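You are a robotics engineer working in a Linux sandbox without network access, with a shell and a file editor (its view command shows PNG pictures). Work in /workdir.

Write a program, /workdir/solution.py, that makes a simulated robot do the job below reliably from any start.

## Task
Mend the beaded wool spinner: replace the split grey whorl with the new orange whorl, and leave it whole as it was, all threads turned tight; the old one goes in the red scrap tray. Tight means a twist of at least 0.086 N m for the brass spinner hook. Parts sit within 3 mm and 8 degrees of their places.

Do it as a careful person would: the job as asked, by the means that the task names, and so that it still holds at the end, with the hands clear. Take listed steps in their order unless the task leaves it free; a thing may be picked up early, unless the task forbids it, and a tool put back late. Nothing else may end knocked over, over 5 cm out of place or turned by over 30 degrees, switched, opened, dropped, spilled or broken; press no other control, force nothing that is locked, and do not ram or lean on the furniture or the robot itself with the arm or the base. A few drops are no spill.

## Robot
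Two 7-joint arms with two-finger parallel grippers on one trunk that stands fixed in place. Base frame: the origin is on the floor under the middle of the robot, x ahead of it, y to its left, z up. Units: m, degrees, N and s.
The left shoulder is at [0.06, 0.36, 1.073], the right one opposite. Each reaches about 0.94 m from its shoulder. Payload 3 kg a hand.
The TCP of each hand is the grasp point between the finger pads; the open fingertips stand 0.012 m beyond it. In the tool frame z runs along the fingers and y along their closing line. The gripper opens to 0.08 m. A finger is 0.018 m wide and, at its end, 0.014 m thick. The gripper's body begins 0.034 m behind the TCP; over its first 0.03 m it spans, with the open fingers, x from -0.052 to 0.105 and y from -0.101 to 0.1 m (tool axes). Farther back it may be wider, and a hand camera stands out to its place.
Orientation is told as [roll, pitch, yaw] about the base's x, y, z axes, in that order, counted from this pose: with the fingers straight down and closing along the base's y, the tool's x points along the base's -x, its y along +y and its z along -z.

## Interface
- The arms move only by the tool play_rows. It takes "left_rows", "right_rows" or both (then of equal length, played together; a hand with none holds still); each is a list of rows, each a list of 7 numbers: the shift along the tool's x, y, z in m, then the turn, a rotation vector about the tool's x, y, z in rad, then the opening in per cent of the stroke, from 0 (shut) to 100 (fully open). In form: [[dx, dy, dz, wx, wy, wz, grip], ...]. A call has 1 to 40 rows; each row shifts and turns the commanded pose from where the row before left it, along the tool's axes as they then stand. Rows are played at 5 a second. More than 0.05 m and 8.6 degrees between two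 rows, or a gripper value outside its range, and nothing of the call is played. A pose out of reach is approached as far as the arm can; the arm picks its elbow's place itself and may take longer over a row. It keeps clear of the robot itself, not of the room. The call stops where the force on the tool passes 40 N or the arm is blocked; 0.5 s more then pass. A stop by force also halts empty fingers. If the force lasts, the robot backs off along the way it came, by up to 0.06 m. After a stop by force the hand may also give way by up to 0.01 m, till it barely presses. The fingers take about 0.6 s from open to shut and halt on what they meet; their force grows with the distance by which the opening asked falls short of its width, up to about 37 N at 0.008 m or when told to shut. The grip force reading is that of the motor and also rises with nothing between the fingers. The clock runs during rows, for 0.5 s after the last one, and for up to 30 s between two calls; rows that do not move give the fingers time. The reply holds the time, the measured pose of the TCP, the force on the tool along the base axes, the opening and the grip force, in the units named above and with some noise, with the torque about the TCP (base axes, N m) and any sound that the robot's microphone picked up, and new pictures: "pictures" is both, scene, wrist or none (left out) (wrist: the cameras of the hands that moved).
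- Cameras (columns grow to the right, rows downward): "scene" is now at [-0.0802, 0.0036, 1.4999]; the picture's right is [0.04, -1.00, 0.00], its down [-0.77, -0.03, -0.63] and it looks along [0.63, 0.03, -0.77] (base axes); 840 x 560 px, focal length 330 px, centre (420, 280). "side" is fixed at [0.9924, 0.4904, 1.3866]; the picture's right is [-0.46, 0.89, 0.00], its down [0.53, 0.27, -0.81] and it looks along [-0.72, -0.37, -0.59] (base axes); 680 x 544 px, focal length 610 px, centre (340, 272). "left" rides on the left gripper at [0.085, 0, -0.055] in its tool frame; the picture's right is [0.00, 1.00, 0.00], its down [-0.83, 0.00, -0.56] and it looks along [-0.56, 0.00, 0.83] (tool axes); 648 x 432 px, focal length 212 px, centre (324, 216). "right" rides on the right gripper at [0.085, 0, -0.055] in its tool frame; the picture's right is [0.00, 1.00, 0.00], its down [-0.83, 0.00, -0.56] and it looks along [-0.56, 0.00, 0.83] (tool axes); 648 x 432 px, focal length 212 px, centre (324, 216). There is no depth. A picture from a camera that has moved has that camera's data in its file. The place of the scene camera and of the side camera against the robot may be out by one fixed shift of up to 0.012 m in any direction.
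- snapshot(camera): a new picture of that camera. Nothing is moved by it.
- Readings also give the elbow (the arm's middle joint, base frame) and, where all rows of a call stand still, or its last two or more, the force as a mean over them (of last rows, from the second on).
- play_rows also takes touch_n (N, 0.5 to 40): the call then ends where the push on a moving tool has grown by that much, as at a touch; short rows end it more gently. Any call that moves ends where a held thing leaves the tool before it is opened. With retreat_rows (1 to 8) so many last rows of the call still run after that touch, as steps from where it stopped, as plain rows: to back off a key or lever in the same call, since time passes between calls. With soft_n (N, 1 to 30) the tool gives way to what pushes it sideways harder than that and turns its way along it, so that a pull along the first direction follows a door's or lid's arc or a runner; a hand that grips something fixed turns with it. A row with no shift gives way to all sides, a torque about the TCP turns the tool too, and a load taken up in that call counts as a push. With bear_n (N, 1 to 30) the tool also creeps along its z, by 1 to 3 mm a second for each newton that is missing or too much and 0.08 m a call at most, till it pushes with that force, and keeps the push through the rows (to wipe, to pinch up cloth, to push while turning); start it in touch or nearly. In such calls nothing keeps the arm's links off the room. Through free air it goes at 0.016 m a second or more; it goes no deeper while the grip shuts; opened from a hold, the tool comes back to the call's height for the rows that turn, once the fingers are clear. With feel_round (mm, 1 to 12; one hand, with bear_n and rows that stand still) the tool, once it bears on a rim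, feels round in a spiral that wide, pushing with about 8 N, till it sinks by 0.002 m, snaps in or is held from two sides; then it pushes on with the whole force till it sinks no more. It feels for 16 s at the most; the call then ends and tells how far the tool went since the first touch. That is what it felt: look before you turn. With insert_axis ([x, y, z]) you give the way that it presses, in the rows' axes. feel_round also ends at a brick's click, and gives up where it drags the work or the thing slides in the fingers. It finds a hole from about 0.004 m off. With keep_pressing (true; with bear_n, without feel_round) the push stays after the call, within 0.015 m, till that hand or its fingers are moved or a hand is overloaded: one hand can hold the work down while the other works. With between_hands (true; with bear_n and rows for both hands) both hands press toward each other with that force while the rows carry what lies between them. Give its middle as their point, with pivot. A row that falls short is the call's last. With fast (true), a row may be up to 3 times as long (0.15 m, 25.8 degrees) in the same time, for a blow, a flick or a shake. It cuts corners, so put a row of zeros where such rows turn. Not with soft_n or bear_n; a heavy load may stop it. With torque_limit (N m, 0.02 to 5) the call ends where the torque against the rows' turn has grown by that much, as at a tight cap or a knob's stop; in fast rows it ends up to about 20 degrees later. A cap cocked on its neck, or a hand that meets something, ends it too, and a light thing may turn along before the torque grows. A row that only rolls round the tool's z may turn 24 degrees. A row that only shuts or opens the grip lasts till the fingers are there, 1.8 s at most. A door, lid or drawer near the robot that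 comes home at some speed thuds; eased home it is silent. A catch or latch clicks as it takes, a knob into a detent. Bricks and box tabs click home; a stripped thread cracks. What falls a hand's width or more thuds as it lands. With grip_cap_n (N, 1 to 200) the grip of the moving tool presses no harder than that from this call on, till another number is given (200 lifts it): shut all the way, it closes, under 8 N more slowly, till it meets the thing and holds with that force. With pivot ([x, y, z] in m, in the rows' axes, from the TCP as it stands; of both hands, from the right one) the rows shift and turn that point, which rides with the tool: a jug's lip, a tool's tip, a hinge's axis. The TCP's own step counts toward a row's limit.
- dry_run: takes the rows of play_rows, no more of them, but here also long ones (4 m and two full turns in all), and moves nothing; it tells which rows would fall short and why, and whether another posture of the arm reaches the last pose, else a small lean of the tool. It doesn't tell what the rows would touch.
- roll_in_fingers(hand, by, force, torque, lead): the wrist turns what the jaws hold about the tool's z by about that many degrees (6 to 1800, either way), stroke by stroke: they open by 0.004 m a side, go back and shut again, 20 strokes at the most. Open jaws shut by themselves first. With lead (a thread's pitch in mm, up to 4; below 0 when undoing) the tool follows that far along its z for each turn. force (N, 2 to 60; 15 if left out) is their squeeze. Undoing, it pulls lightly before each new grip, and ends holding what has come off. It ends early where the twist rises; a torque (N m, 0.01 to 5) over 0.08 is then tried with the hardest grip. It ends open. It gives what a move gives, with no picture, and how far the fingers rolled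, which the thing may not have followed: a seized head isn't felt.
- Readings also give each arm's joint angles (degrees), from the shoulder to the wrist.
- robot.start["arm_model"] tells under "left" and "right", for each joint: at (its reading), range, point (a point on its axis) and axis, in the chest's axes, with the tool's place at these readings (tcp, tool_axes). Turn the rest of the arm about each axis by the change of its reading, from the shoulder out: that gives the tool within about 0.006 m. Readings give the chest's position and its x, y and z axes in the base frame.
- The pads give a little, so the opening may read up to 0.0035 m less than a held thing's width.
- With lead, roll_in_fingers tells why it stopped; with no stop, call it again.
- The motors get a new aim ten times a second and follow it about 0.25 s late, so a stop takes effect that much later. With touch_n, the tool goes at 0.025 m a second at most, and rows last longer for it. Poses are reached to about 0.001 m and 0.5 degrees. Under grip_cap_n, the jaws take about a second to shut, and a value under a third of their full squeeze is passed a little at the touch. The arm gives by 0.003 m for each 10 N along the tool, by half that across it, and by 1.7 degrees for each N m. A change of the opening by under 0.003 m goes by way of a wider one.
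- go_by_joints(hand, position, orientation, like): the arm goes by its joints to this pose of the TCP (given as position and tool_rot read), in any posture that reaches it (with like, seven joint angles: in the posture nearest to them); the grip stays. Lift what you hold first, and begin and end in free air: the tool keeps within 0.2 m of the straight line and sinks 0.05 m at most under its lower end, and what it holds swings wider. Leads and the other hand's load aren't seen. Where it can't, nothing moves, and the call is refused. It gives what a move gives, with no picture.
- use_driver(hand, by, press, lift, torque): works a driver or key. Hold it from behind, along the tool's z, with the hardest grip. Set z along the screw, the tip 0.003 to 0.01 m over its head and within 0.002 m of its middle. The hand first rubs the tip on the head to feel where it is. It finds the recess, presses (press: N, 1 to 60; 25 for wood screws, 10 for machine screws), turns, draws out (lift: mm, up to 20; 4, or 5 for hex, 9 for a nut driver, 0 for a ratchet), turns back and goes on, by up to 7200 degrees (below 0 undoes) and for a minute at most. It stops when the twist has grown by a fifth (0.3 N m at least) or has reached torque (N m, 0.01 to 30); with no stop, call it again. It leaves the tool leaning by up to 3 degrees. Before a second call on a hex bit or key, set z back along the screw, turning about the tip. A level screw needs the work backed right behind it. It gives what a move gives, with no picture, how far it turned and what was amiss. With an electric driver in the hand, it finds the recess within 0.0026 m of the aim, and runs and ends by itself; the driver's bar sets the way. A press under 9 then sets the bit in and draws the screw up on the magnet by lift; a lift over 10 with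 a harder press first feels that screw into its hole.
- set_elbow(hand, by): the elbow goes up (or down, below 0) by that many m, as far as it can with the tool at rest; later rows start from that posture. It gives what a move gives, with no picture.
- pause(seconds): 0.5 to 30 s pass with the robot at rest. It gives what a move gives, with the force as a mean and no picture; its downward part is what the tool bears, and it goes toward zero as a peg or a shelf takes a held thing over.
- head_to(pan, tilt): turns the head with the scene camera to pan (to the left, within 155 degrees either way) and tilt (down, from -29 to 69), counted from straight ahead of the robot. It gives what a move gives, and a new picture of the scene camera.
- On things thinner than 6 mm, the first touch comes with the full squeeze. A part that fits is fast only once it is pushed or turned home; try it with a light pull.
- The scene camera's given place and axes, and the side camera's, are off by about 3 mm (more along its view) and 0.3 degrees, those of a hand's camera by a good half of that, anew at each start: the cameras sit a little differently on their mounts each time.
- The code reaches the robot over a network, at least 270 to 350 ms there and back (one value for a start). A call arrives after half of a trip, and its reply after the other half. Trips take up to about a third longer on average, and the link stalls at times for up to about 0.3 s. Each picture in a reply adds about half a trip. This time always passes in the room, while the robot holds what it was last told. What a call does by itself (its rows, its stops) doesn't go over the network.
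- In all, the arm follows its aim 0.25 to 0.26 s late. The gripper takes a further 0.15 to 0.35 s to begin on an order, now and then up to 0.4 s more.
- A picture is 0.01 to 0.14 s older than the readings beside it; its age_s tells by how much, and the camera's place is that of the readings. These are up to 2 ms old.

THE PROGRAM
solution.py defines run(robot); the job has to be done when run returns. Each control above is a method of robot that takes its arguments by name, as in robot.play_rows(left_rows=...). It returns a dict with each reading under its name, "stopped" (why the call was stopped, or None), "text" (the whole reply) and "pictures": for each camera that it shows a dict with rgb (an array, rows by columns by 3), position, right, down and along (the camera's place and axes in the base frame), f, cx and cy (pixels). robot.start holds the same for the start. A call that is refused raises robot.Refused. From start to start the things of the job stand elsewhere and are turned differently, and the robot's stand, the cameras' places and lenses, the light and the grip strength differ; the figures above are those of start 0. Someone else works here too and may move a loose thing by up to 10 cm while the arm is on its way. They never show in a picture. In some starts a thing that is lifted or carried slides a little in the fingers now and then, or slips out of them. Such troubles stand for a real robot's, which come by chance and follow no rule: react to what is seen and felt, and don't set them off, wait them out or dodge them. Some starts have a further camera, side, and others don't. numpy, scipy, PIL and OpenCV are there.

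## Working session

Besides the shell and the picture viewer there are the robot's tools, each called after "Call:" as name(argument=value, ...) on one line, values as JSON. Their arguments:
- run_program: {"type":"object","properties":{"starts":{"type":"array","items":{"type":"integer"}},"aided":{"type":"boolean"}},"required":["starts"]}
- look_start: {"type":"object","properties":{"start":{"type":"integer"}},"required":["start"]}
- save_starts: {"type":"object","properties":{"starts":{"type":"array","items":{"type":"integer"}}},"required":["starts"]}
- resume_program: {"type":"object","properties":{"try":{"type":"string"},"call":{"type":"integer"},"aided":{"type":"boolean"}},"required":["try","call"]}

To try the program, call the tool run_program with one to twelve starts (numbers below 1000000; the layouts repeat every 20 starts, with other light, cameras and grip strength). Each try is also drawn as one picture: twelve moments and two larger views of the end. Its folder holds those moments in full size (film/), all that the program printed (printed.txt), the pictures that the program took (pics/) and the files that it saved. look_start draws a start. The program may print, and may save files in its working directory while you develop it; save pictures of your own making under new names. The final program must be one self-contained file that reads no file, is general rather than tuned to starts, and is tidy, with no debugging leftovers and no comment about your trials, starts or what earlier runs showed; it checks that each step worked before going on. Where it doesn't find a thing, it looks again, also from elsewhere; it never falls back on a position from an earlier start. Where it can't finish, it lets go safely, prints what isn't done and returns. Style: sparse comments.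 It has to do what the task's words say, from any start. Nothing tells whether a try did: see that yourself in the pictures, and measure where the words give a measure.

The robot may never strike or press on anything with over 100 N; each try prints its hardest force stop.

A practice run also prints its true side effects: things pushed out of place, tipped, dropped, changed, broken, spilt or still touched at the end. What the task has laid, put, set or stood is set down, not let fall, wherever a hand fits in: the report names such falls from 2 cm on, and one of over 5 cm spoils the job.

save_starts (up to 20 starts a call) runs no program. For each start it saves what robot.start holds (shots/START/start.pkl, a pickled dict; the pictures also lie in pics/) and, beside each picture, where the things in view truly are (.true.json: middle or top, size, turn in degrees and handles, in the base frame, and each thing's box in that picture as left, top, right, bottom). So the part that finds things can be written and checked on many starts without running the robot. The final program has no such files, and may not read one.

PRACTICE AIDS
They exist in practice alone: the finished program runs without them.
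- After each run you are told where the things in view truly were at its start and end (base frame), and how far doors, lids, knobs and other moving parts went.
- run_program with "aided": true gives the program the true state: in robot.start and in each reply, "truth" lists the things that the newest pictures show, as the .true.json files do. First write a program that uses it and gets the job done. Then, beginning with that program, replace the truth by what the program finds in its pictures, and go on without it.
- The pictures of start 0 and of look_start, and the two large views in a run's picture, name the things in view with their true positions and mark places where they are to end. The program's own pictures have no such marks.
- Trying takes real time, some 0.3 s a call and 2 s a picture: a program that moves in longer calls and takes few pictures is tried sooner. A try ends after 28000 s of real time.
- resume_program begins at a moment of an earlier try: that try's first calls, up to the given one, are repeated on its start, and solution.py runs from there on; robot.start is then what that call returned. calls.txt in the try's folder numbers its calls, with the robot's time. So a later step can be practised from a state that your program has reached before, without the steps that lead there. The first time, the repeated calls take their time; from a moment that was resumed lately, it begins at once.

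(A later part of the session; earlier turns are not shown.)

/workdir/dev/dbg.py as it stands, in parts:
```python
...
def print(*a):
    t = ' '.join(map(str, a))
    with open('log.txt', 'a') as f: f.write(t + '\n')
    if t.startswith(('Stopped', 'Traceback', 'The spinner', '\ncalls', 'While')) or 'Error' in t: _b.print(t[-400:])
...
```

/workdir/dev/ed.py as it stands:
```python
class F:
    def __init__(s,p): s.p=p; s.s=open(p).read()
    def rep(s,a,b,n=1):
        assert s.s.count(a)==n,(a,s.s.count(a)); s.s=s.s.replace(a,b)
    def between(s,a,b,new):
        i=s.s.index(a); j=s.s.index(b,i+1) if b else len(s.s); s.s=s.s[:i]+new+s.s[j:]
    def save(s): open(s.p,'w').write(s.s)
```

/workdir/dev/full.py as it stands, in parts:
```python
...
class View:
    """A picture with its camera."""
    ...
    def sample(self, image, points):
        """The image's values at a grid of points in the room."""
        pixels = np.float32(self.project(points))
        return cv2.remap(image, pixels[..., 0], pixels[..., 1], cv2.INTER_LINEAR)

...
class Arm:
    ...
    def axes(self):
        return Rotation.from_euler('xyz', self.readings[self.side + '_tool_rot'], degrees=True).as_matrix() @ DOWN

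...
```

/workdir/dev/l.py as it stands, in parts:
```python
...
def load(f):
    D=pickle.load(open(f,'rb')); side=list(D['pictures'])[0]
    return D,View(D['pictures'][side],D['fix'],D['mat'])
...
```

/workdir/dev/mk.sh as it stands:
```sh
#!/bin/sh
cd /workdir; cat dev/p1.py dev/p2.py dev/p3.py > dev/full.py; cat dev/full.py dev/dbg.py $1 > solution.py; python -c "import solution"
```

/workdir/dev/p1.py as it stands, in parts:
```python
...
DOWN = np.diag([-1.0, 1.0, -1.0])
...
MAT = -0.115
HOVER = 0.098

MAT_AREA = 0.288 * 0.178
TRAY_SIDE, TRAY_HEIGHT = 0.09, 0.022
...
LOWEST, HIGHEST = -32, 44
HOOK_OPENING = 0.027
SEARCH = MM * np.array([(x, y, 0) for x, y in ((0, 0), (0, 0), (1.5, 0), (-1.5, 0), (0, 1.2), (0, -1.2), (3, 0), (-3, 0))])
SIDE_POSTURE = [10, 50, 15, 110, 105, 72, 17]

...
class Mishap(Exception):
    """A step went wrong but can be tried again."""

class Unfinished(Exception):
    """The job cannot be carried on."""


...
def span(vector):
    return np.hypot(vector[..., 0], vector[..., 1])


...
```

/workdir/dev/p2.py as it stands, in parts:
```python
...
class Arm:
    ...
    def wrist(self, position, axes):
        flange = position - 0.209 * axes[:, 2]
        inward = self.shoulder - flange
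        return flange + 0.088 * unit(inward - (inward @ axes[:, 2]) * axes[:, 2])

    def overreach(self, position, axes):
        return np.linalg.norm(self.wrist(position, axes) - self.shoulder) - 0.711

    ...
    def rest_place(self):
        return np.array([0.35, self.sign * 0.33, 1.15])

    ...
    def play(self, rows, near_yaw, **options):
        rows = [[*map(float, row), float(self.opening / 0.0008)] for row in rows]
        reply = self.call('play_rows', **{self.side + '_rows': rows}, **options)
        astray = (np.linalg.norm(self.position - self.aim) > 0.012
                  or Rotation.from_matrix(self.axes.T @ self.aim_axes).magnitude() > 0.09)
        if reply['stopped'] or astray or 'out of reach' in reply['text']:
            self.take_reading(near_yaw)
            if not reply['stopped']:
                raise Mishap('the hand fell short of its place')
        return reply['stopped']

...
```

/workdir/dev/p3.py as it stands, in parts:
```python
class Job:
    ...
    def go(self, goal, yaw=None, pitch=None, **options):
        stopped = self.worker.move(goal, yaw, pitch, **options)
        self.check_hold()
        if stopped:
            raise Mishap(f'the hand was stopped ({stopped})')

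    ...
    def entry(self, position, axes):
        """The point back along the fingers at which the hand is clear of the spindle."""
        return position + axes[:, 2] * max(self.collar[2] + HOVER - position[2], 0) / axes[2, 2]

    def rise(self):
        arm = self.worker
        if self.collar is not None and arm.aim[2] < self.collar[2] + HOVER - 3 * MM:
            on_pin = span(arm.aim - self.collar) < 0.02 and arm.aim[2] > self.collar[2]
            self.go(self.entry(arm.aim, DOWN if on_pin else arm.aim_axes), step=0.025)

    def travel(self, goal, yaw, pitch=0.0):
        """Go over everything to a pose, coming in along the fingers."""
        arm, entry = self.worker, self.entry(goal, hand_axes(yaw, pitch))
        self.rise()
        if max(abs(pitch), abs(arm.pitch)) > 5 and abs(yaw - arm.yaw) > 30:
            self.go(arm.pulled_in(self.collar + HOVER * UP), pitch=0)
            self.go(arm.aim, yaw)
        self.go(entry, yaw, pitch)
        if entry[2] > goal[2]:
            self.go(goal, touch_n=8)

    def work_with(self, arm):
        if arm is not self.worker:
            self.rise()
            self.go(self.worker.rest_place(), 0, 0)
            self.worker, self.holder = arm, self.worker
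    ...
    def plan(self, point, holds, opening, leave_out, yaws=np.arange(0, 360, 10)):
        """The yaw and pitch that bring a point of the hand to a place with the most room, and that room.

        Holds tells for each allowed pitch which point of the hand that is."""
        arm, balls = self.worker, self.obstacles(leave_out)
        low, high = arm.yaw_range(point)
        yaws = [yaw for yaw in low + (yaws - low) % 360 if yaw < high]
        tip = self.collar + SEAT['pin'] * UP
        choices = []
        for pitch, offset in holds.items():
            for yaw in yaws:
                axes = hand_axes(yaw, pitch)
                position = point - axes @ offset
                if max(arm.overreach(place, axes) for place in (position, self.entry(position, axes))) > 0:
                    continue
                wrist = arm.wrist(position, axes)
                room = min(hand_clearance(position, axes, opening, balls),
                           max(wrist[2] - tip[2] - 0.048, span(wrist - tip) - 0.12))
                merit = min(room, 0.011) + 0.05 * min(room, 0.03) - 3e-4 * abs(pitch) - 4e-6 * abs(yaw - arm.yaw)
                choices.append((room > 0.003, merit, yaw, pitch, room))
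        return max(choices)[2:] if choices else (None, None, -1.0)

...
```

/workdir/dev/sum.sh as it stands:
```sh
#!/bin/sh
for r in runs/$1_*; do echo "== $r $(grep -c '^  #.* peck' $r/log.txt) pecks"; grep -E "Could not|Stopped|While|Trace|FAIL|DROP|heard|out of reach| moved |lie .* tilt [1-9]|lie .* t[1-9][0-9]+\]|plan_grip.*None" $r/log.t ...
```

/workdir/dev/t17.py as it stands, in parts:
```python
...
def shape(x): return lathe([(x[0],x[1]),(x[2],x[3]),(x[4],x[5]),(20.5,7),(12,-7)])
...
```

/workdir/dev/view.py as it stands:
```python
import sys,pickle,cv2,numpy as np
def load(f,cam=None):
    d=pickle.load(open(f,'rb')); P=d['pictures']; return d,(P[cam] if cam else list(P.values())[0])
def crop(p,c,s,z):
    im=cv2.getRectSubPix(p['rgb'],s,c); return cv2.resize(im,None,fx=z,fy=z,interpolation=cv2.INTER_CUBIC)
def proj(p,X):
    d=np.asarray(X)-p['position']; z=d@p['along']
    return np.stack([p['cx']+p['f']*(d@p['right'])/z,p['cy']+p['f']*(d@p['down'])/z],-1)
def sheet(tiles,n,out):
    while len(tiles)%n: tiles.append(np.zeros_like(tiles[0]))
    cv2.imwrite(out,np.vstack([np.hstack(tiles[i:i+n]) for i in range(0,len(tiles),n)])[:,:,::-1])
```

Call:
run_program(starts=[100,101,102,103,104,105,106,107,108,109,112,119], aided=true)

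```text
start 100: the program ran to its end; ended at 966 s after 507 calls; force stops 0; side effects: none; picture: runs/028_start100/film.png
truly, at the start (base frame, m): new orange whorl middle [0.488, 0.153, 0.755], turned 140.0 degrees; purple spinner bead middle [0.532, 0.112, 0.884], turned -135.0 degrees; pink spinner bead middle [0.532, 0.112, 0.898], turned -135.0 degrees; brass spinner hook middle [0.532, 0.112, 0.92], turned -135.0 degrees; split grey whorl middle [0.532, 0.112, 0.87], turned -135.0 degrees; red scrap tray inside top [0.625, 0.163, 0.752], turned -135.0 degrees; spinner shaft middle [0.532, 0.112, 0.83], turned -135.0 degrees; red scrap tray middle [0.625, 0.163, 0.759], turned -135.0 degrees; yellow beaded t-shirt middle [0.813, 0.379, 0.762], its own corners (two of the hem, then the upper outer ends) [[0.741, 0.386, 0.756], [0.765, 0.407, 0.741], [0.795, 0.356, 0.741], [0.848, 0.49, 0.741]], the middle of its top edge [0.848, 0.366, 0.744], 23% lying open; brown mending board middle [0.535, 0.115, 0.766], turned -135.0 degrees
truly, at the end (base frame, m): new orange whorl middle [0.531, 0.112, 0.87], turned 142.0 degrees; purple spinner bead middle [0.531, 0.112, 0.884], turned 156.0 degrees; pink spinner bead middle [0.532, 0.112, 0.898], turned 164.0 degrees; brass spinner hook middle [0.531, 0.112, 0.92], turned 111.0 degrees; split grey whorl middle [0.623, 0.162, 0.759], turned -64.0 degrees; red scrap tray inside top [0.625, 0.162, 0.752], turned -135.0 degrees; spinner shaft middle [0.531, 0.112, 0.83], turned -128.0 degrees; red scrap tray middle [0.625, 0.162, 0.759], turned -135.0 degrees; brown mending board middle [0.535, 0.115, 0.766], turned -135.0 degrees; yellow beaded t-shirt middle [0.813, 0.379, 0.762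], its own corners (two of the hem, then the upper outer ends) [[0.741, 0.386, 0.756], [0.765, 0.407, 0.741], [0.795, 0.356, 0.741], [0.848, 0.49, 0.741]], the middle of its top edge [0.848, 0.366, 0.744], 23% lying open
The spinner is mended.

calls 507 pics 96 sim 965.6 real 1536

start 101: the program ran to its end; ended at 968 s after 534 calls; force stops 0; side effects: none; picture: runs/028_start101/film.png
truly, at the start (base frame, m): new orange whorl middle [0.591, -0.062, 0.756], turned -66.0 degrees; purple spinner bead middle [0.567, 0.006, 0.884], turned -135.0 degrees; pink spinner bead middle [0.567, 0.006, 0.898], turned -135.0 degrees; brass spinner hook middle [0.567, 0.006, 0.92], turned -135.0 degrees; split grey whorl middle [0.567, 0.006, 0.87], turned -135.0 degrees; red scrap tray inside top [0.66, 0.057, 0.752], turned -135.0 degrees; spinner shaft middle [0.567, 0.006, 0.83], turned -135.0 degrees; brown mending board middle [0.571, 0.009, 0.766], turned -135.0 degrees; red scrap tray middle [0.66, 0.057, 0.759], turned -135.0 degrees
truly, at the end (base frame, m): new orange whorl middle [0.565, 0.005, 0.87], turned -65.0 degrees; purple spinner bead middle [0.565, 0.005, 0.884], turned 143.0 degrees; pink spinner bead middle [0.565, 0.005, 0.898], turned -174.0 degrees; brass spinner hook middle [0.565, 0.005, 0.92], turned 97.0 degrees; split grey whorl middle [0.659, 0.055, 0.759], turned -63.0 degrees; red scrap tray inside top [0.659, 0.056, 0.752], turned -135.0 degrees; spinner shaft middle [0.566, 0.005, 0.83], turned -135.0 degrees; red scrap tray middle [0.659, 0.056, 0.759], turned -135.0 degrees; brown mending board middle [0.569, 0.009, 0.766], turned -135.0 degrees; yellow beaded t-shirt middle [0.848, 0.273, 0.762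], its own corners (two of the hem, then the upper outer ends) [[0.776, 0.28, 0.756], [0.801, 0.301, 0.741], [0.83, 0.25, 0.741], [0.883, 0.384, 0.741]], the middle of its top edge [0.884, 0.259, 0.744], 23% lying open
The spinner is mended.

calls 534 pics 96 sim 967.4 real 1623

start 102: the program ran to its end; ended at 538 s after 288 calls; force stops 0; side effects: none; picture: runs/028_start102/film.png
truly, at the start (base frame, m): new orange whorl middle [0.455, -0.037, 0.755], turned -79.0 degrees; purple spinner bead middle [0.532, 0.041, 0.884], turned -135.0 degrees; pink spinner bead middle [0.532, 0.041, 0.898], turned -135.0 degrees; brass spinner hook middle [0.532, 0.041, 0.92], turned -135.0 degrees; split grey whorl middle [0.532, 0.041, 0.87], turned -135.0 degrees; red scrap tray inside top [0.625, 0.092, 0.752], turned -135.0 degrees; spinner shaft middle [0.532, 0.041, 0.83], turned -135.0 degrees; red scrap tray middle [0.625, 0.092, 0.759], turned -135.0 degrees; brown mending board middle [0.535, 0.045, 0.766], turned -135.0 degrees
truly, at the end (base frame, m): new orange whorl middle [0.532, 0.041, 0.87], turned -75.0 degrees; purple spinner bead middle [0.459, -0.113, 0.747], turned -140.0 degrees; pink spinner bead middle [0.554, 0.14, 0.755], turned 178.0 degrees; brass spinner hook middle [0.433, 0.019, 0.763], turned 16.0 degrees; split grey whorl middle [0.623, 0.092, 0.759], turned -64.0 degrees; red scrap tray inside top [0.625, 0.093, 0.752], turned -135.0 degrees; brown mending board middle [0.536, 0.045, 0.766], turned -135.0 degrees; red scrap tray middle [0.625, 0.093, 0.759], turned -135.0 degrees
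Stopped: could not put on the purple bead. Not done: put on the purple bead; put on the pink bead; screw on the hook; tighten the hook; stand the spinner upright; see that the grey whorl lies in the tray.
While clearing the hands: the hand fell short of its place
While clearing the hands: the hand fell short of its place

calls 288 pics 62 sim 538.2 real 811

start 103: the program ran to its end; ended at 954 s after 539 calls; force stops 0; side effects: none; picture: runs/028_start103/film.png
truly, at the start (base frame, m): new orange whorl middle [0.507, -0.026, 0.755], turned 162.0 degrees; purple spinner bead middle [0.567, 0.006, 0.884], turned -135.0 degrees; pink spinner bead middle [0.567, 0.006, 0.898], turned -135.0 degrees; brass spinner hook middle [0.567, 0.006, 0.92], turned -135.0 degrees; split grey whorl middle [0.567, 0.006, 0.87], turned -135.0 degrees; red scrap tray inside top [0.66, 0.057, 0.752], turned -135.0 degrees; spinner shaft middle [0.567, 0.006, 0.83], turned -135.0 degrees; red scrap tray middle [0.66, 0.057, 0.759], turned -135.0 degrees
truly, at the end (base frame, m): new orange whorl middle [0.565, 0.004, 0.87], turned 160.0 degrees; purple spinner bead middle [0.565, 0.004, 0.884], turned -14.0 degrees; pink spinner bead middle [0.565, 0.004, 0.898], turned 105.0 degrees; brass spinner hook middle [0.565, 0.004, 0.92], turned -152.0 degrees; split grey whorl middle [0.657, 0.056, 0.759], turned 176.0 degrees; red scrap tray inside top [0.659, 0.055, 0.752], turned -135.0 degrees; spinner shaft middle [0.565, 0.004, 0.83], turned -136.0 degrees; red scrap tray middle [0.659, 0.055, 0.759], turned -135.0 degrees; brown mending board middle [0.569, 0.007, 0.766], turned -135.0 degrees; yellow beaded t-shirt middle [0.848, 0.273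, 0.762], its own corners (two of the hem, then the upper outer ends) [[0.776, 0.28, 0.756], [0.801, 0.301, 0.741], [0.83, 0.25, 0.741], [0.883, 0.384, 0.741]], the middle of its top edge [0.884, 0.259, 0.744], 23% lying open
The spinner is mended.

calls 539 pics 100 sim 952.9 real 1509

start 104: the program ran to its end; ended at 925 s after 500 calls; force stops 0; side effects: none; picture: runs/028_start104/film.png
truly, at the start (base frame, m): new orange whorl middle [0.557, -0.097, 0.756], turned -91.0 degrees; purple spinner bead middle [0.567, 0.006, 0.884], turned -135.0 degrees; pink spinner bead middle [0.567, 0.006, 0.898], turned -135.0 degrees; brass spinner hook middle [0.567, 0.006, 0.92], turned -135.0 degrees; split grey whorl middle [0.567, 0.006, 0.87], turned -135.0 degrees; red scrap tray inside top [0.66, 0.057, 0.752], turned -135.0 degrees; spinner shaft middle [0.567, 0.006, 0.83], turned -135.0 degrees
truly, at the end (base frame, m): new orange whorl middle [0.567, 0.005, 0.87], turned -88.0 degrees; purple spinner bead middle [0.566, 0.005, 0.884], turned -101.0 degrees; pink spinner bead middle [0.567, 0.005, 0.898], turned 78.0 degrees; brass spinner hook middle [0.567, 0.005, 0.92], turned 137.0 degrees; split grey whorl middle [0.663, 0.056, 0.759], turned 116.0 degrees; red scrap tray inside top [0.66, 0.056, 0.752], turned -135.0 degrees; spinner shaft middle [0.566, 0.005, 0.83], turned -138.0 degrees; red scrap tray middle [0.66, 0.056, 0.759], turned -135.0 degrees; brown mending board middle [0.57, 0.009, 0.766], turned -135.0 degrees; yellow beaded t-shirt middle [0.848, 0.273, 0.762], its own corners (two of the hem, then the upper outer ends) [[0.776, 0.28, 0.756], [0.801, 0.301, 0.741], [0.83, 0.25, 0.741], [0.883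, 0.384, 0.741]], the middle of its top edge [0.884, 0.259, 0.744], 23% lying open
The spinner is mended.

calls 500 pics 96 sim 923.9 real 1370

start 105: the program ran to its end; ended at 945 s after 528 calls; force stops 0; side effects: none; picture: runs/028_start105/film.png
truly, at the start (base frame, m): new orange whorl middle [0.588, 0.118, 0.756], turned 13.0 degrees; purple spinner bead middle [0.602, 0.041, 0.884], turned -135.0 degrees; pink spinner bead middle [0.602, 0.041, 0.898], turned -135.0 degrees; brass spinner hook middle [0.602, 0.041, 0.92], turned -135.0 degrees; split grey whorl middle [0.602, 0.041, 0.87], turned -135.0 degrees; red scrap tray inside top [0.696, 0.092, 0.752], turned -135.0 degrees; spinner shaft middle [0.602, 0.041, 0.83], turned -135.0 degrees; brown mending board middle [0.606, 0.045, 0.766], turned -135.0 degrees
truly, at the end (base frame, m): new orange whorl middle [0.601, 0.04, 0.87], turned 6.0 degrees; purple spinner bead middle [0.601, 0.04, 0.884], turned -120.0 degrees; pink spinner bead middle [0.601, 0.039, 0.898], turned 153.0 degrees; brass spinner hook middle [0.6, 0.039, 0.92], turned 105.0 degrees; split grey whorl middle [0.695, 0.092, 0.759], turned -143.0 degrees; red scrap tray inside top [0.697, 0.092, 0.752], turned -135.0 degrees; spinner shaft middle [0.602, 0.04, 0.83], turned -136.0 degrees; red scrap tray middle [0.697, 0.092, 0.759], turned -135.0 degrees; brown mending board middle [0.607, 0.044, 0.766], turned -135.0 degrees; yellow beaded t-shirt middle [0.883, 0.308, 0.762], its own corners (two of the hem, then the upper outer ends) [[0.811, 0.315, 0.756], [0.836, 0.336, 0.741], [0.865, 0.285, 0.741], [0.918, 0.419, 0.741]], the middle of its top edge [0.919, 0.295, 0.744],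 23% lying open
The spinner is mended.

calls 528 pics 96 sim 944.7 real 1524

start 106: the program ran to its end; ended at 908 s after 524 calls; force stops 0; side effects: none; picture: runs/028_start106/film.png
truly, at the start (base frame, m): new orange whorl middle [0.484, 0.012, 0.755], turned -71.0 degrees; purple spinner bead middle [0.567, 0.006, 0.884], turned -135.0 degrees; pink spinner bead middle [0.567, 0.006, 0.898], turned -135.0 degrees; brass spinner hook middle [0.567, 0.006, 0.92], turned -135.0 degrees; split grey whorl middle [0.567, 0.006, 0.87], turned -135.0 degrees; red scrap tray inside top [0.637, 0.061, 0.754], turned 94.0 degrees; spinner shaft middle [0.567, 0.006, 0.83], turned -135.0 degrees; red scrap tray middle [0.637, 0.061, 0.761], turned 94.0 degrees; brown mending board middle [0.571, 0.009, 0.766], turned -135.0 degrees
truly, at the end (base frame, m): new orange whorl middle [0.567, 0.006, 0.87], turned -71.0 degrees; purple spinner bead middle [0.568, 0.006, 0.884], turned -114.0 degrees; pink spinner bead middle [0.568, 0.006, 0.898], turned -144.0 degrees; brass spinner hook middle [0.568, 0.006, 0.92], turned 72.0 degrees; split grey whorl middle [0.638, 0.06, 0.761], turned 45.0 degrees; red scrap tray inside top [0.638, 0.061, 0.754], turned 94.0 degrees; spinner shaft middle [0.568, 0.006, 0.83], turned -136.0 degrees; red scrap tray middle [0.638, 0.061, 0.761], turned 94.0 degrees; brown mending board middle [0.572, 0.009, 0.766], turned -135.0 degrees; yellow beaded t-shirt middle [0.848, 0.273, 0.762], its own corners (two of the hem, then the upper outer ends) [[0.776, 0.28, 0.756], [0.801, 0.301, 0.741], [0.83, 0.25, 0.741], [0.883, 0.384, 0.741]], the middle of its top edge [0.884, 0.26, 0.744], 23% lying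 open
The spinner is mended.

calls 524 pics 98 sim 907.2 real 1487

start 107: the program ran to its end; ended at 964 s after 519 calls; force stops 0; side effects: none; picture: runs/028_start107/film.png
truly, at the start (base frame, m): new orange whorl middle [0.602, -0.012, 0.755], turned 56.0 degrees; purple spinner bead middle [0.673, -0.03, 0.884], turned -135.0 degrees; pink spinner bead middle [0.673, -0.03, 0.898], turned -135.0 degrees; brass spinner hook middle [0.673, -0.03, 0.92], turned -135.0 degrees; split grey whorl middle [0.673, -0.03, 0.87], turned -135.0 degrees; red scrap tray inside top [0.767, 0.021, 0.752], turned -135.0 degrees; spinner shaft middle [0.673, -0.03, 0.83], turned -135.0 degrees; brown mending board middle [0.677, -0.026, 0.766], turned -135.0 degrees; red scrap tray middle [0.767, 0.021, 0.759], turned -135.0 degrees
truly, at the end (base frame, m): new orange whorl middle [0.672, -0.03, 0.87], turned 49.0 degrees; purple spinner bead middle [0.672, -0.029, 0.884], turned 125.0 degrees; pink spinner bead middle [0.672, -0.03, 0.898], turned -163.0 degrees; brass spinner hook middle [0.672, -0.03, 0.92], turned 80.0 degrees; split grey whorl middle [0.767, 0.021, 0.759], turned 112.0 degrees; red scrap tray inside top [0.766, 0.021, 0.752], turned -135.0 degrees; spinner shaft middle [0.673, -0.03, 0.83], turned -140.0 degrees; red scrap tray middle [0.766, 0.021, 0.759], turned -135.0 degrees; brown mending board middle [0.676, -0.026, 0.766], turned -135.0 degrees; yellow beaded t-shirt middle [0.954, 0.237, 0.762], its own corners (two of the hem, then the upper outer ends) [[0.882, 0.245, 0.756], [0.907, 0.265, 0.741], [0.936, 0.215, 0.741], [0.989, 0.348, 0.741]], the middle of its top edge [0.99, 0.224, 0.744], 23%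 lying open
The spinner is mended.

calls 519 pics 96 sim 963.2 real 1555

start 108: the program ran to its end; ended at 955 s after 548 calls; force stops 0; side effects: none; picture: runs/028_start108/film.png
truly, at the start (base frame, m): new orange whorl middle [0.548, -0.005, 0.755], turned 150.0 degrees; purple spinner bead middle [0.602, -0.03, 0.884], turned -135.0 degrees; pink spinner bead middle [0.602, -0.03, 0.898], turned -135.0 degrees; brass spinner hook middle [0.602, -0.03, 0.92], turned -135.0 degrees; split grey whorl middle [0.602, -0.03, 0.87], turned -135.0 degrees; red scrap tray inside top [0.668, 0.034, 0.752], turned -41.0 degrees; spinner shaft middle [0.602, -0.03, 0.83], turned -135.0 degrees; brown mending board middle [0.606, -0.026, 0.766], turned -135.0 degrees
truly, at the end (base frame, m): new orange whorl middle [0.601, -0.03, 0.87], turned 131.0 degrees; purple spinner bead middle [0.602, -0.03, 0.884], turned -161.0 degrees; pink spinner bead middle [0.602, -0.03, 0.898], turned -170.0 degrees; brass spinner hook middle [0.601, -0.03, 0.92], turned 64.0 degrees; split grey whorl middle [0.666, 0.036, 0.759], turned -138.0 degrees; red scrap tray inside top [0.667, 0.033, 0.752], turned -41.0 degrees; spinner shaft middle [0.601, -0.031, 0.83], turned -139.0 degrees; red scrap tray middle [0.667, 0.033, 0.759], turned -41.0 degrees; brown mending board middle [0.605, -0.027, 0.766], turned -135.0 degrees; yellow beaded t-shirt middle [0.883, 0.237, 0.762], its own corners (two of the hem, then the upper outer ends) [[0.811, 0.245, 0.756], [0.836, 0.265, 0.741], [0.865, 0.215, 0.741], [0.918, 0.348, 0.741]], the middle of its top edge [0.919, 0.224, 0.744], 23% lying open
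The spinner is mended.

calls 548 pics 102 sim 954.7 real 1643

start 109: the program ran to its end; ended at 974 s after 506 calls; force stops 0; side effects: none; picture: runs/028_start109/film.png
truly, at the start (base frame, m): new orange whorl middle [0.623, -0.1, 0.756], turned -88.0 degrees; purple spinner bead middle [0.602, -0.03, 0.884], turned -135.0 degrees; pink spinner bead middle [0.602, -0.03, 0.898], turned -135.0 degrees; brass spinner hook middle [0.602, -0.03, 0.92], turned -135.0 degrees; split grey whorl middle [0.602, -0.03, 0.87], turned -135.0 degrees; red scrap tray inside top [0.696, 0.021, 0.752], turned -135.0 degrees; spinner shaft middle [0.602, -0.03, 0.83], turned -135.0 degrees; red scrap tray middle [0.696, 0.021, 0.759], turned -135.0 degrees; brown mending board middle [0.606, -0.026, 0.766], turned -135.0 degrees; yellow beaded t-shirt middle [0.883, 0.237, 0.762], its own corners (two of the hem, then the upper outer ends) [[0.811, 0.245, 0.756], [0.836, 0.265, 0.741], [0.865, 0.215, 0.741], [0.918, 0.348, 0.741]], the middle of its top edge [0.919, 0.224, 0.744], 23% lying open
truly, at the end (base frame, m): new orange whorl middle [0.601, -0.03, 0.87], turned -89.0 degrees; purple spinner bead middle [0.6, -0.03, 0.884], turned 85.0 degrees; pink spinner bead middle [0.6, -0.03, 0.898], turned -147.0 degrees; brass spinner hook middle [0.6, -0.03, 0.92], turned 124.0 degrees; split grey whorl middle [0.698, 0.021, 0.759], turned 118.0 degrees; red scrap tray inside top [0.697, 0.021, 0.752], turned -135.0 degrees; spinner shaft middle [0.602, -0.03, 0.83], turned -137.0 degrees; red scrap tray middle [0.697, 0.021, 0.759], turned -135.0 degrees; brown mending board middle [0.607, -0.027, 0.766], turned -135.0 degrees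; yellow beaded t-shirt middle [0.883, 0.237, 0.762], its own corners (two of the hem, then the upper outer ends) [[0.811, 0.245, 0.756], [0.836, 0.265, 0.741], [0.865, 0.215, 0.741], [0.918, 0.348, 0.741]], the middle of its top edge [0.919, 0.224, 0.744], 23% lying open
The spinner is mended.

calls 506 pics 96 sim 973.2 real 1597

start 112: the program ran to its end; ended at 965 s after 537 calls; force stops 0; side effects: none; picture: runs/028_start112/film.png
truly, at the start (base frame, m): new orange whorl middle [0.525, -0.099, 0.755], turned 40.0 degrees; purple spinner bead middle [0.638, -0.065, 0.884], turned -135.0 degrees; pink spinner bead middle [0.638, -0.065, 0.898], turned -135.0 degrees; brass spinner hook middle [0.638, -0.065, 0.92], turned -135.0 degrees; split grey whorl middle [0.638, -0.065, 0.87], turned -135.0 degrees; red scrap tray inside top [0.611, -0.146, 0.752], turned -139.0 degrees; spinner shaft middle [0.638, -0.065, 0.83], turned -135.0 degrees
truly, at the end (base frame, m): new orange whorl middle [0.638, -0.064, 0.87], turned 33.0 degrees; purple spinner bead middle [0.638, -0.064, 0.884], turned -16.0 degrees; pink spinner bead middle [0.638, -0.064, 0.898], turned -124.0 degrees; brass spinner hook middle [0.638, -0.064, 0.92], turned -169.0 degrees; split grey whorl middle [0.613, -0.143, 0.759], turned -135.0 degrees; red scrap tray inside top [0.61, -0.145, 0.752], turned -138.0 degrees; spinner shaft middle [0.639, -0.064, 0.83], turned -146.0 degrees; red scrap tray middle [0.61, -0.145, 0.759], turned -138.0 degrees; brown mending board middle [0.643, -0.061, 0.766], turned -135.0 degrees
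The spinner is mended.

calls 537 pics 104 sim 964.3 real 1594

start 119: the program ran to its end; ended at 954 s after 510 calls; force stops 0; side effects: none; picture: runs/028_start119/film.png
truly, at the start (base frame, m): new orange whorl middle [0.645, -0.164, 0.747], turned -82.0 degrees; purple spinner bead middle [0.638, 0.006, 0.884], turned -135.0 degrees; pink spinner bead middle [0.638, 0.006, 0.898], turned -135.0 degrees; brass spinner hook middle [0.638, 0.006, 0.92], turned -135.0 degrees; split grey whorl middle [0.638, 0.006, 0.87], turned -135.0 degrees; red scrap tray inside top [0.674, 0.094, 0.752], turned 125.0 degrees; spinner shaft middle [0.638, 0.006, 0.83], turned -135.0 degrees; red scrap tray middle [0.674, 0.094, 0.759], turned 125.0 degrees; brown mending board middle [0.641, 0.009, 0.766], turned -135.0 degrees; yellow beaded t-shirt middle [0.919, 0.273, 0.762], its own corners (two of the hem, then the upper outer ends) [[0.847, 0.28, 0.756], [0.871, 0.301, 0.741], [0.901, 0.25, 0.741], [0.954, 0.384, 0.741]], the middle of its top edge [0.955, 0.259, 0.744], 23% lying open
truly, at the end (base frame, m): new orange whorl middle [0.638, 0.004, 0.87], turned -89.0 degrees; purple spinner bead middle [0.638, 0.004, 0.884], turned -174.0 degrees; pink spinner bead middle [0.637, 0.004, 0.898], turned -179.0 degrees; brass spinner hook middle [0.638, 0.004, 0.92], turned -136.0 degrees; split grey whorl middle [0.674, 0.093, 0.759], turned 142.0 degrees; red scrap tray inside top [0.674, 0.092, 0.752], turned 125.0 degrees; spinner shaft middle [0.637, 0.004, 0.83], turned -138.0 degrees; red scrap tray middle [0.674, 0.092, 0.759], turned 125.0 degrees; brown mending board middle [0.641, 0.007, 0.766], turned -135.0 degrees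; yellow beaded t-shirt middle [0.919, 0.273, 0.762], its own corners (two of the hem, then the upper outer ends) [[0.847, 0.28, 0.756], [0.871, 0.301, 0.741], [0.901, 0.25, 0.741], [0.954, 0.384, 0.741]], the middle of its top edge [0.955, 0.259, 0.744], 23% lying open
The spinner is mended.

calls 510 pics 98 sim 953.7 real 1485
```

```bash
cd /workdir; dev/sum.sh 028 200 14; sed -n '/> bring(purple,thread_on/,$p' runs/028_start102/log.txt | cut -c1-260 | head -30
```

```text
== runs/028_start100 4 pecks
== runs/028_start101 4 pecks
== runs/028_start102 1 pecks
  !! #253 purple moved [ 0.51  -0.06   0.755] -> [ 0.541 -0.01   0.755] tilt 0
Could not put on the purple bead: it is no longer where it was seen. Trying again.
  !! #275 t509.4 play_rows ['left hand out of reach, approached as far as the arm can: row 2 (row 2: the arm would meet the other arm; short by 0.03 m and 4.0 ']
Could not put on the purple bead: the hand fell short of its place. Trying again.
  !! #276 t510.5 play_rows ['left hand out of reach, approached as far as the arm can: row 1 (row 1: the arm would meet the other arm; short by 0.031 m and 4.0']
Could not put on the purple bead: the hand fell short of its place. Trying again.
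  !! #277 t511.5 play_rows ['left hand out of reach, approached as far as the arm can: row 1 (row 1: the arm would meet the other arm; short by 0.031 m and 4.0']
Could not put on the purple bead: the hand fell short of its place. Trying again.
  !! #278 t512.5 play_rows ['left hand out of reach, approached as far as the arm can: row 1 (row 1: the arm would meet the other arm; short by 0.031 m and 4.0']
Could not put on the purple bead: the hand fell short of its place. Trying again.
  !! #279 t513.6 play_rows ['left hand out of reach, approached as far as the arm can: row 1 (row 1: the arm would meet the other arm; short by 0.031 m and 4.0']
Could not put on the purple bead: the hand fell short of its place. Trying again.
  !! #280 t514.7 play_rows ['left hand out of reach, approached as far as the arm can: row 1 (row 1: the arm would meet the other arm; short by 0.031 m and 4.0']
Could not put on the purple bead: the hand fell short of its place. Trying again.
== runs/028_start103 4 pecks
  !! #295 purple moved [ 0.449 -0.04   0.755] -> [ 0.518 -0.064  0.755] tilt 0
Could not put on the purple bead: it is no longer where it was seen. Trying again.
== runs/028_start104 5 pecks
== runs/028_start105 4 pecks
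== runs/028_start106 5 pecks
== runs/028_start107 7 pecks
== runs/028_start108 4 pecks
Could not put on the purple bead: it is no longer in the fingers. Trying again.
== runs/028_start109 4 pecks
== runs/028_start112 4 pecks
  !! #236 orange moved [ 0.525 -0.098  0.755] -> [ 0.551 -0.083  0.755] tilt 0
Could not put on the new orange whorl: it is no longer where it was seen. Trying again.
== runs/028_start119 4 pecks
  !! #313 pink moved [ 0.54  -0.033  0.755] -> [0.586 0.04  0.755] tilt 0
Could not put on the pink bead: it is no longer where it was seen. Trying again.
#243 t451.0 > bring(purple,thread_on,is_seated)
  #247 survey {'hook': [0.432, 0.02], 'pink': [0.553, 0.14], 'purple': [0.509, -0.061], 'grey': [0.629, 0.09]} tray ([0.6278 0.094  0.7587],45) spots 236 seen ['purple', 'pink', 'hook']
#247 t455.6 > pick_up(purple,P([ 0.5093 -0.0611  0.7547] [0. 0.]))
  #247 plan_grip(purple,P([ 0.5093 -0.0611  0.7547] [0. 0.])) -> (-70.0000,0,0.0331,[-0.    -0.     0.007]) 
  !! #253 purple moved [ 0.51  -0.06   0.755] -> [ 0.541 -0.01   0.755] tilt 0
Could not put on the purple bead: it is no longer where it was seen. Trying again.
#253 t471.3 > bring(purple,thread_on,is_seated)
  #258 survey {'hook': [0.431, 0.02], 'pink': [0.553, 0.14], 'purple': [0.539, -0.011], 'grey': [0.622, 0.087]} tray ([0.6241 0.0919 0.7587],45) spots 272 seen ['grey', 'purple', 'pink', 'hook']
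#258 t477.9 > pick_up(purple,P([ 0.5391 -0.0106  0.7547] [0. 0.]))
  #258 plan_grip(purple,P([ 0.5391 -0.0106  0.7547] [0. 0.])) -> (60.0000,-25,0.0331,[ 0.0041 -0.      0.0088]) 
  #266 lie purple tilt 0 az 0 [purple [0.541, -0.01, 0.755] y-134.0 t0] views 2
  #272 note_grasp(purple,P([ 0.5407 -0.0103  0.7551] [0. 0.])) -> None [purple [0.541, -0.01, 0.755] y-134.0 t0] grasp [ 3.8076 -0.      9.5735] lp -24.8 w 0.0172
#273 t505.5 > park()
  !! #275 t509.4 play_rows ['left hand out of reach, approached as far as the arm can: row 2 (row 2: the arm would meet the other arm; short by 0.03 m and 4.0 ']
Could not put on the purple bead: the hand fell short of its place. Trying again.
#275 t509.4 > bring(purple,thread_on,is_seated)
#275 t509.4 > park()
  !! #276 t510.5 play_rows ['left hand out of reach, approached as far as the arm can: row 1 (row 1: the arm would meet the other arm; short by 0.031 m and 4.0']
Could not put on the purple bead: the hand fell short of its place. Trying again.
#276 t510.5 > bring(purple,thread_on,is_seated)
#276 t510.5 > park()
  !! #277 t511.5 play_rows ['left hand out of reach, approached as far as the arm can: row 1 (row 1: the arm would meet the other arm; short by 0.031 m and 4.0']
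Could not put on the purple bead: the hand fell short of its place. Trying again.
#277 t511.5 > bring(purple,thread_on,is_seated)
#277 t511.5 > park()
  !! #278 t512.5 play_rows ['left hand out of reach, approached as far as the arm can: row 1 (row 1: the arm would meet the other arm; short by 0.031 m and 4.0']
Could not put on the purple bead: the hand fell short of its place. Trying again.
#278 t512.5 > bring(purple,thread_on,is_seated)
#278 t512.5 > park()
  !! #279 t513.6 play_rows ['left hand out of reach, approached as far as the arm can: row 1 (row 1: the arm would meet the other arm; short by 0.031 m and 4.0']
```

```bash
cd /workdir; cat > solution.py <<'E'
import pickle
def run(robot):
    P=[robot.head_to(pan=p,tilt=40)['pictures']['scene'] for p in (-110,-55,0,55,110)]
    pickle.dump(P,open('room.pkl','wb'))
E
python - <<'E'
import pickle,numpy as np
for s in range(20):
    st=pickle.load(open(f'/workdir/shots/{s}/start.pkl','rb')); print(s,st['left_position'],st['right_position'],end=' | ' if s%2==0 else '\n')
E
```

```text
0 [0.5097, 0.4092, 1.1217] [0.407, -0.0542, 1.1007] | 1 [0.5333, 0.1832, 1.0757] [0.4707, -0.2348, 1.1496]
2 [0.4725, 0.2606, 1.1664] [0.4955, -0.1857, 1.1668] | 3 [0.5358, 0.2073, 1.0915] [0.5793, -0.2708, 1.1189]
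4 [0.477, 0.1906, 1.1176] [0.5422, -0.2953, 1.0974] | 5 [0.595, 0.3093, 1.0897] [0.5703, -0.1997, 1.0755]
6 [0.483, 0.2707, 1.0989] [0.5259, -0.1895, 1.1629] | 7 [0.4732, 0.2217, 1.1115] [0.5041, -0.2013, 1.1171]
8 [0.6449, 0.2481, 1.1464] [0.5706, -0.296, 1.1167] | 9 [0.6028, 0.2634, 1.148] [0.5297, -0.2931, 1.1722]
10 [0.5709, 0.322, 1.1003] [0.5098, -0.1411, 1.0932] | 11 [0.5405, 0.3726, 1.1736] [0.675, -0.1308, 1.1084]
12 [0.5256, 0.0911, 1.1667] [0.4454, -0.2959, 1.1437] | 13 [0.5619, 0.3441, 1.0888] [0.6009, -0.2073, 1.1743]
14 [0.5909, 0.2916, 1.159] [0.6212, -0.185, 1.1006] | 15 [0.5766, 0.367, 1.1037] [0.6003, -0.1562, 1.1522]
16 [0.4957, 0.4008, 1.0868] [0.495, -0.1363, 1.1721] | 17 [0.5995, 0.3009, 1.1234] [0.534, -0.1791, 1.084]
18 [0.5085, 0.2399, 1.1658] [0.6082, -0.2574, 1.1] | 19 [0.5961, 0.1799, 1.1821] [0.5474, -0.2599, 1.1132]
```

Call:
run_program(starts=[0,12], aided=true)

```text
start 0: the program ran to its end; ended at 12 s after 5 calls; force stops 0; side effects: none; picture: runs/029_start0/film.png
truly, at the start (base frame, m): new orange whorl middle [0.488, 0.153, 0.755], turned 140.0 degrees; purple spinner bead middle [0.532, 0.112, 0.884], turned -135.0 degrees; pink spinner bead middle [0.532, 0.112, 0.898], turned -135.0 degrees; brass spinner hook middle [0.532, 0.112, 0.92], turned -135.0 degrees; split grey whorl middle [0.532, 0.112, 0.87], turned -135.0 degrees; red scrap tray inside top [0.625, 0.163, 0.752], turned -135.0 degrees; spinner shaft middle [0.532, 0.112, 0.83], turned -135.0 degrees; brown mending board middle [0.535, 0.115, 0.766], turned -135.0 degrees
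truly, at the end (base frame, m): new orange whorl middle [0.488, 0.153, 0.755], turned 140.0 degrees; purple spinner bead middle [0.532, 0.112, 0.884], turned -135.0 degrees; pink spinner bead middle [0.532, 0.112, 0.898], turned -135.0 degrees; brass spinner hook middle [0.532, 0.112, 0.92], turned -135.0 degrees; split grey whorl middle [0.532, 0.112, 0.87], turned -135.0 degrees; red scrap tray inside top [0.625, 0.163, 0.752], turned -135.0 degrees; spinner shaft middle [0.532, 0.112, 0.83], turned -135.0 degrees; brown mending board middle [0.535, 0.115, 0.766], turned -135.0 degrees

start 12: the program ran to its end; ended at 11 s after 5 calls; force stops 0; side effects: none; picture: runs/029_start12/film.png
truly, at the start (base frame, m): new orange whorl middle [0.525, -0.099, 0.755], turned 40.0 degrees; purple spinner bead middle [0.638, -0.065, 0.884], turned -135.0 degrees; pink spinner bead middle [0.638, -0.065, 0.898], turned -135.0 degrees; brass spinner hook middle [0.638, -0.065, 0.92], turned -135.0 degrees; split grey whorl middle [0.638, -0.065, 0.87], turned -135.0 degrees; red scrap tray inside top [0.611, -0.146, 0.752], turned -139.0 degrees; spinner shaft middle [0.638, -0.065, 0.83], turned -135.0 degrees; red scrap tray middle [0.611, -0.146, 0.759], turned -139.0 degrees
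truly, at the end (base frame, m): new orange whorl middle [0.525, -0.099, 0.755], turned 40.0 degrees; purple spinner bead middle [0.638, -0.065, 0.884], turned -135.0 degrees; pink spinner bead middle [0.638, -0.065, 0.898], turned -135.0 degrees; brass spinner hook middle [0.638, -0.065, 0.92], turned -135.0 degrees; split grey whorl middle [0.638, -0.065, 0.87], turned -135.0 degrees; red scrap tray inside top [0.611, -0.146, 0.752], turned -139.0 degrees; spinner shaft middle [0.638, -0.065, 0.83], turned -135.0 degrees; red scrap tray middle [0.611, -0.146, 0.759], turned -139.0 degrees
```

```bash
cd /workdir; python - <<'E'
import sys,pickle; sys.path.insert(0,'dev')
from full import *
import view
T=[]
for r in ('029_start0','029_start12'):
    P=pickle.load(open(f'runs/{r}/room.pkl','rb'))
    xs=np.arange(1.8,-1.0,-0.005); ys=np.arange(1.8,-1.8,-0.005)
    G=np.stack([*np.meshgrid(xs,ys,indexing='ij'),np.zeros((len(xs),len(ys)))],-1)
    out=np.zeros(G.shape); best=np.full(G.shape[:2],-1.)
    for p in P:
        v=View(p); d=(G-v.position); c=(d@v.axes[2])/np.linalg.norm(d,axis=2); im=v.sample(v.rgb,G); ok=(c>best)&(im.sum(2)>0)&(c>0.2)
        out[ok]=im[ok]; best[ok]=c[ok]
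    out=np.uint8(out).copy()
    for x in np.arange(-1,1.8,.5):
        for y in np.arange(-1.5,1.6,.5): cv2.circle(out,(int((1.8-y)/.005),int((1.8-x)/.005)),3,(0,255,0) if (x or y) else (255,0,0),-1)
    T.append(out)
view.sheet(T,2,'pics/v.png')
E
```

```text
(no output)
```

View /workdir/pics/v.png

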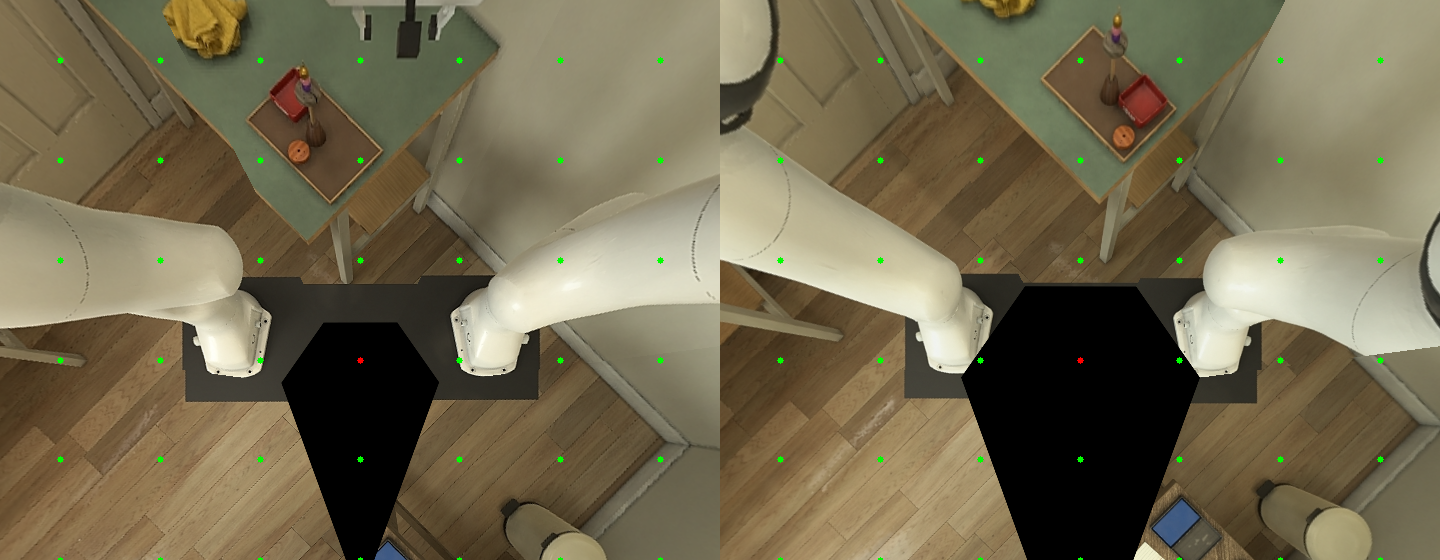

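```bash
cd /workdir; python - <<'E'
import sys; sys.path.insert(0,'dev')
from ed import F
f=F('dev/p1.py')
f.rep('''class Unfinished(Exception):''','''class FellShort(Mishap):
    """The arm could not take the pose that it was told."""


class Unfinished(Exception):''')
f.rep("HOVER = 0.098\n","HOVER = 0.098\nWORK_RADIUS = 0.36\n")
f.save()
f=F('dev/p2.py')
f.rep("raise Mishap('the hand fell short of its place')","raise FellShort('the hand fell short of its place')")
f.rep("[0.35, self.sign * 0.33, 1.15]","[0.3, self.sign * 0.48, 1.15]")
f.save()
f=F('dev/p3.py')
f.rep("""            self.go(self.entry(arm.aim, DOWN if on_pin else arm.aim_axes), step=0.025)
""","""            try:
                self.go(self.entry(arm.aim, DOWN if on_pin else arm.aim_axes), step=0.025)
            except FellShort:
                self.go(self.entry(arm.aim, DOWN), touch_n=8)
""")
f.rep("""        self.go(entry, yaw, pitch)
        if entry[2] > goal[2]:
            self.go(goal, touch_n=8)
""","""        try:
            self.go(entry, yaw, pitch)
            if entry[2] > goal[2]:
                self.go(goal, touch_n=8)
        except FellShort:
            self.bumps.append(entry)
            raise
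""")
f.rep("""                if max(arm.overreach(place, axes) for place in (position, self.entry(position, axes))) > 0:
                    continue
""","""                entry = self.entry(position, axes)
                sweep = span(entry - FLANGE * axes[:, 2] - self.collar)
                if max(arm.overreach(position, axes), arm.overreach(entry, axes)) > 0 or (pitch and sweep > WORK_RADIUS):
                    continue
""")
f.save()
f=F('dev/p2.py'); f.rep("position - 0.209 * axes","position - FLANGE * axes"); f.save()
f=F('dev/p1.py'); f.rep("HOOK_OPENING = 0.027\n","HOOK_OPENING = 0.027\nFLANGE = 0.209\n"); f.save()
E
sh dev/mk.sh; for f in $(grep -l "no longer in the fingers" runs/*/log.txt); do echo == $f; grep -B3 -A6 "no longer in the fingers" $f | grep -E "no longer|note_grasp|> (park|thread|scrap|screw)|heard|find|survey|sight" | cut -c1-210 | head -7; done; grep -h " moved " runs/02[01358]*/log.txt | grep -v "0\.9[0-9]*\] tilt" | cut -c1-110 | head -40
```

```text
== runs/021_start46/log.txt
  #448 sight(pin,67.0386,-11.8904) -> P([0.5684 0.0045 0.9115] [0. 0.]) [shaft [0.568, 0.006, 0.83] y-132.0 t0] collar [0.5673 0.0052] grasp [0.6112 0.     6.1196]
Stopped: it is no longer in the fingers. Not done: screw on the hook; tighten the hook; stand the spinner upright; see that the grey whorl lies in the tray.
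== runs/021_start51/log.txt
#200 t376.4 > scrap()
Could not lay the grey whorl in the tray: it is no longer in the fingers. Trying again.
  #206 survey {'orange': [0.622, 0.044], 'hook': [0.553, 0.019], 'pink': [0.565, 0.05], 'purple': [0.493, 0.053]} tray ([0.6675 0.1731 0.7586],51) spots 191 seen ['orange', 'purple', 'pink', 'hook']
  #210 sight(grey) -> P([0.6    0.1104 0.8705] [-0.1 -0. ]) [grey [0.6, 0.11, 0.87] y-118.0 t1] collar [0.6031 0.1105]
  #216 note_grasp(grey,P([0.6    0.1104 0.8705] [-0.1 -0. ])) -> None [grey [0.6, 0.11, 0.87] y-118.0 t1] grasp [-0.7118 -0.      8.8943] lp 0.2 w 0.0528
#217 t407.0 > scrap()
== runs/021_start55/log.txt
  #193 survey {'orange': [0.448, 0.039]} tray ([0.6456 0.1097 0.7585],51) spots 26 seen ['orange']
Could not take off the brass hook: it is no longer in the fingers. Trying again.
  #203 survey {'orange': [0.448, 0.038], 'hook': [0.503, 0.061]} tray ([0.6456 0.1096 0.7585],51) spots 24 seen ['orange', 'hook']
  #207 sight(pink) -> P([0.5662 0.0762 0.897 ] [ 0. -0.]) [pink [0.567, 0.076, 0.898] y-126.0 t0] collar [0.5667 0.0772]
  #217 note_grasp(pink,P([0.5662 0.0762 0.897 ] [ 0. -0.])) -> None [pink [0.566, 0.075, 0.898] y-126.0 t0] grasp [-1.434  -0.      6.8694] lp 0.1 w 0.0176
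== runs/028_start108/log.txt
  #299 sight(pin,12.2779,0.1008) -> P([ 0.6011 -0.0262  0.9123] [-0.  0.]) [shaft [0.601, -0.029, 0.83] y-130.0 t2] collar [ 0.6021 -0.03  ] grasp [ 0.0162  0.     14.9357]
Could not put on the purple bead: it is no longer in the fingers. Trying again.
  #313 survey {'hook': [0.565, -0.127], 'pink': [0.504, -0.066], 'grey': [0.403, 0.088]} tray ([0.6691 0.0369 0.7594],48) spots 251 seen ['grey', 'pink', 'hook']
  #317 survey {'hook': [0.565, -0.127], 'pink': [0.505, -0.067], 'grey': [0.663, 0.036]} tray ([0.6677 0.0337 0.7594],48) spots 208 seen ['grey', 'pink', 'hook']
  #321 sight(purple,-207.7403) -> P([ 0.6013 -0.0273  0.8849] [0. 0.]) [purple [0.6, -0.028, 0.884] y-150.0 t2] collar [ 0.6023 -0.0301]
  #325 survey {'hook': [0.565, -0.127], 'pink': [0.504, -0.067], 'grey': [0.664, 0.039]} tray ([0.6673 0.0336 0.7594],48) spots 220 seen ['grey', 'pink', 'hook']
  !! #278 purple moved [0.535 0.207 0.755] -> [0.488 0.159 0.755] tilt 0
  !! #390 hook moved [ 0.529 -0.095  0.763] -> [ 0.584 -0.071  0.763] tilt 0
  !! #369 hook moved [ 0.552 -0.117  0.763] -> [ 0.525 -0.031  0.763] tilt 0
  !! #186 pink moved [0.499 0.091 0.755] -> [0.564 0.049 0.755] tilt 0
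  !! #311 hook moved [0.553 0.019 0.763] -> [0.552 0.027 0.763] tilt 0
  !! #311 grey moved [0.664 0.171 0.759] -> [0.667 0.177 0.759] tilt 0
  !! #311 orange moved [0.602 0.111 0.87 ] -> [0.603 0.12  0.87 ] tilt 2
  !! #311 tray moved [0.666 0.17  0.759] -> [0.669 0.177 0.759] tilt 0
  !! #311 shaft moved [0.603 0.111 0.83 ] -> [0.604 0.119 0.83 ] tilt 2
  !! #311 board moved [0.606 0.114 0.766] -> [0.607 0.121 0.766] tilt 0
  !! #278 hook moved [ 0.474 -0.04   0.763] -> [ 0.476 -0.033  0.763] tilt 0
  !! #278 pink moved [0.601 0.115 0.755] -> [0.606 0.12  0.755] tilt 0
  !! #278 grey moved [0.661 0.056 0.759] -> [0.666 0.06  0.759] tilt 0
  !! #278 orange moved [0.566 0.005 0.87 ] -> [0.571 0.012 0.87 ] tilt 2
  !! #278 tray moved [0.66  0.057 0.759] -> [0.665 0.061 0.759] tilt 0
  !! #278 shaft moved [0.567 0.006 0.83 ] -> [0.571 0.011 0.83 ] tilt 2
  !! #267 hook moved [ 0.529 -0.022  0.763] -> [0.633 0.099 0.767] tilt 0
  !! #294 pink moved [0.607 0.189 0.755] -> [0.624 0.13  0.761] tilt 104
  !! #325 purple moved [ 0.497 -0.004  0.755] -> [0.58  0.044 0.757] tilt 76
  !! #215 hook moved [ 0.6   -0.093  0.763] -> [0.598 0.007 0.763] tilt 0
  !! #246 pink moved [ 0.542 -0.028  0.756] -> [ 0.783 -0.198  0.747] tilt 0
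  !! #272 purple moved [0.739 0.025 0.755] -> [0.691 0.005 0.755] tilt 0
  !! #221 hook moved [ 0.469 -0.034  0.763] -> [0.575 0.06  0.763] tilt 0
  !! #248 pink moved [0.606 0.115 0.755] -> [ 0.625 -0.04   0.755] tilt 0
  !! #277 purple moved [ 0.491 -0.064  0.755] -> [0.523 0.03  0.757] tilt 76
  !! #313 pink moved [ 0.625 -0.04   0.755] -> [ 0.563 -0.039  0.755] tilt 0
  !! #326 hook moved [ 0.531 -0.095  0.763] -> [ 0.579 -0.055  0.763] tilt 0
  !! #253 purple moved [ 0.51  -0.06   0.755] -> [ 0.541 -0.01   0.755] tilt 0
  !! #295 purple moved [ 0.449 -0.04   0.755] -> [ 0.518 -0.064  0.755] tilt 0
  !! #236 orange moved [ 0.525 -0.098  0.755] -> [ 0.551 -0.083  0.755] tilt 0
  !! #313 pink moved [ 0.54  -0.033  0.755] -> [0.586 0.04  0.755] tilt 0
```

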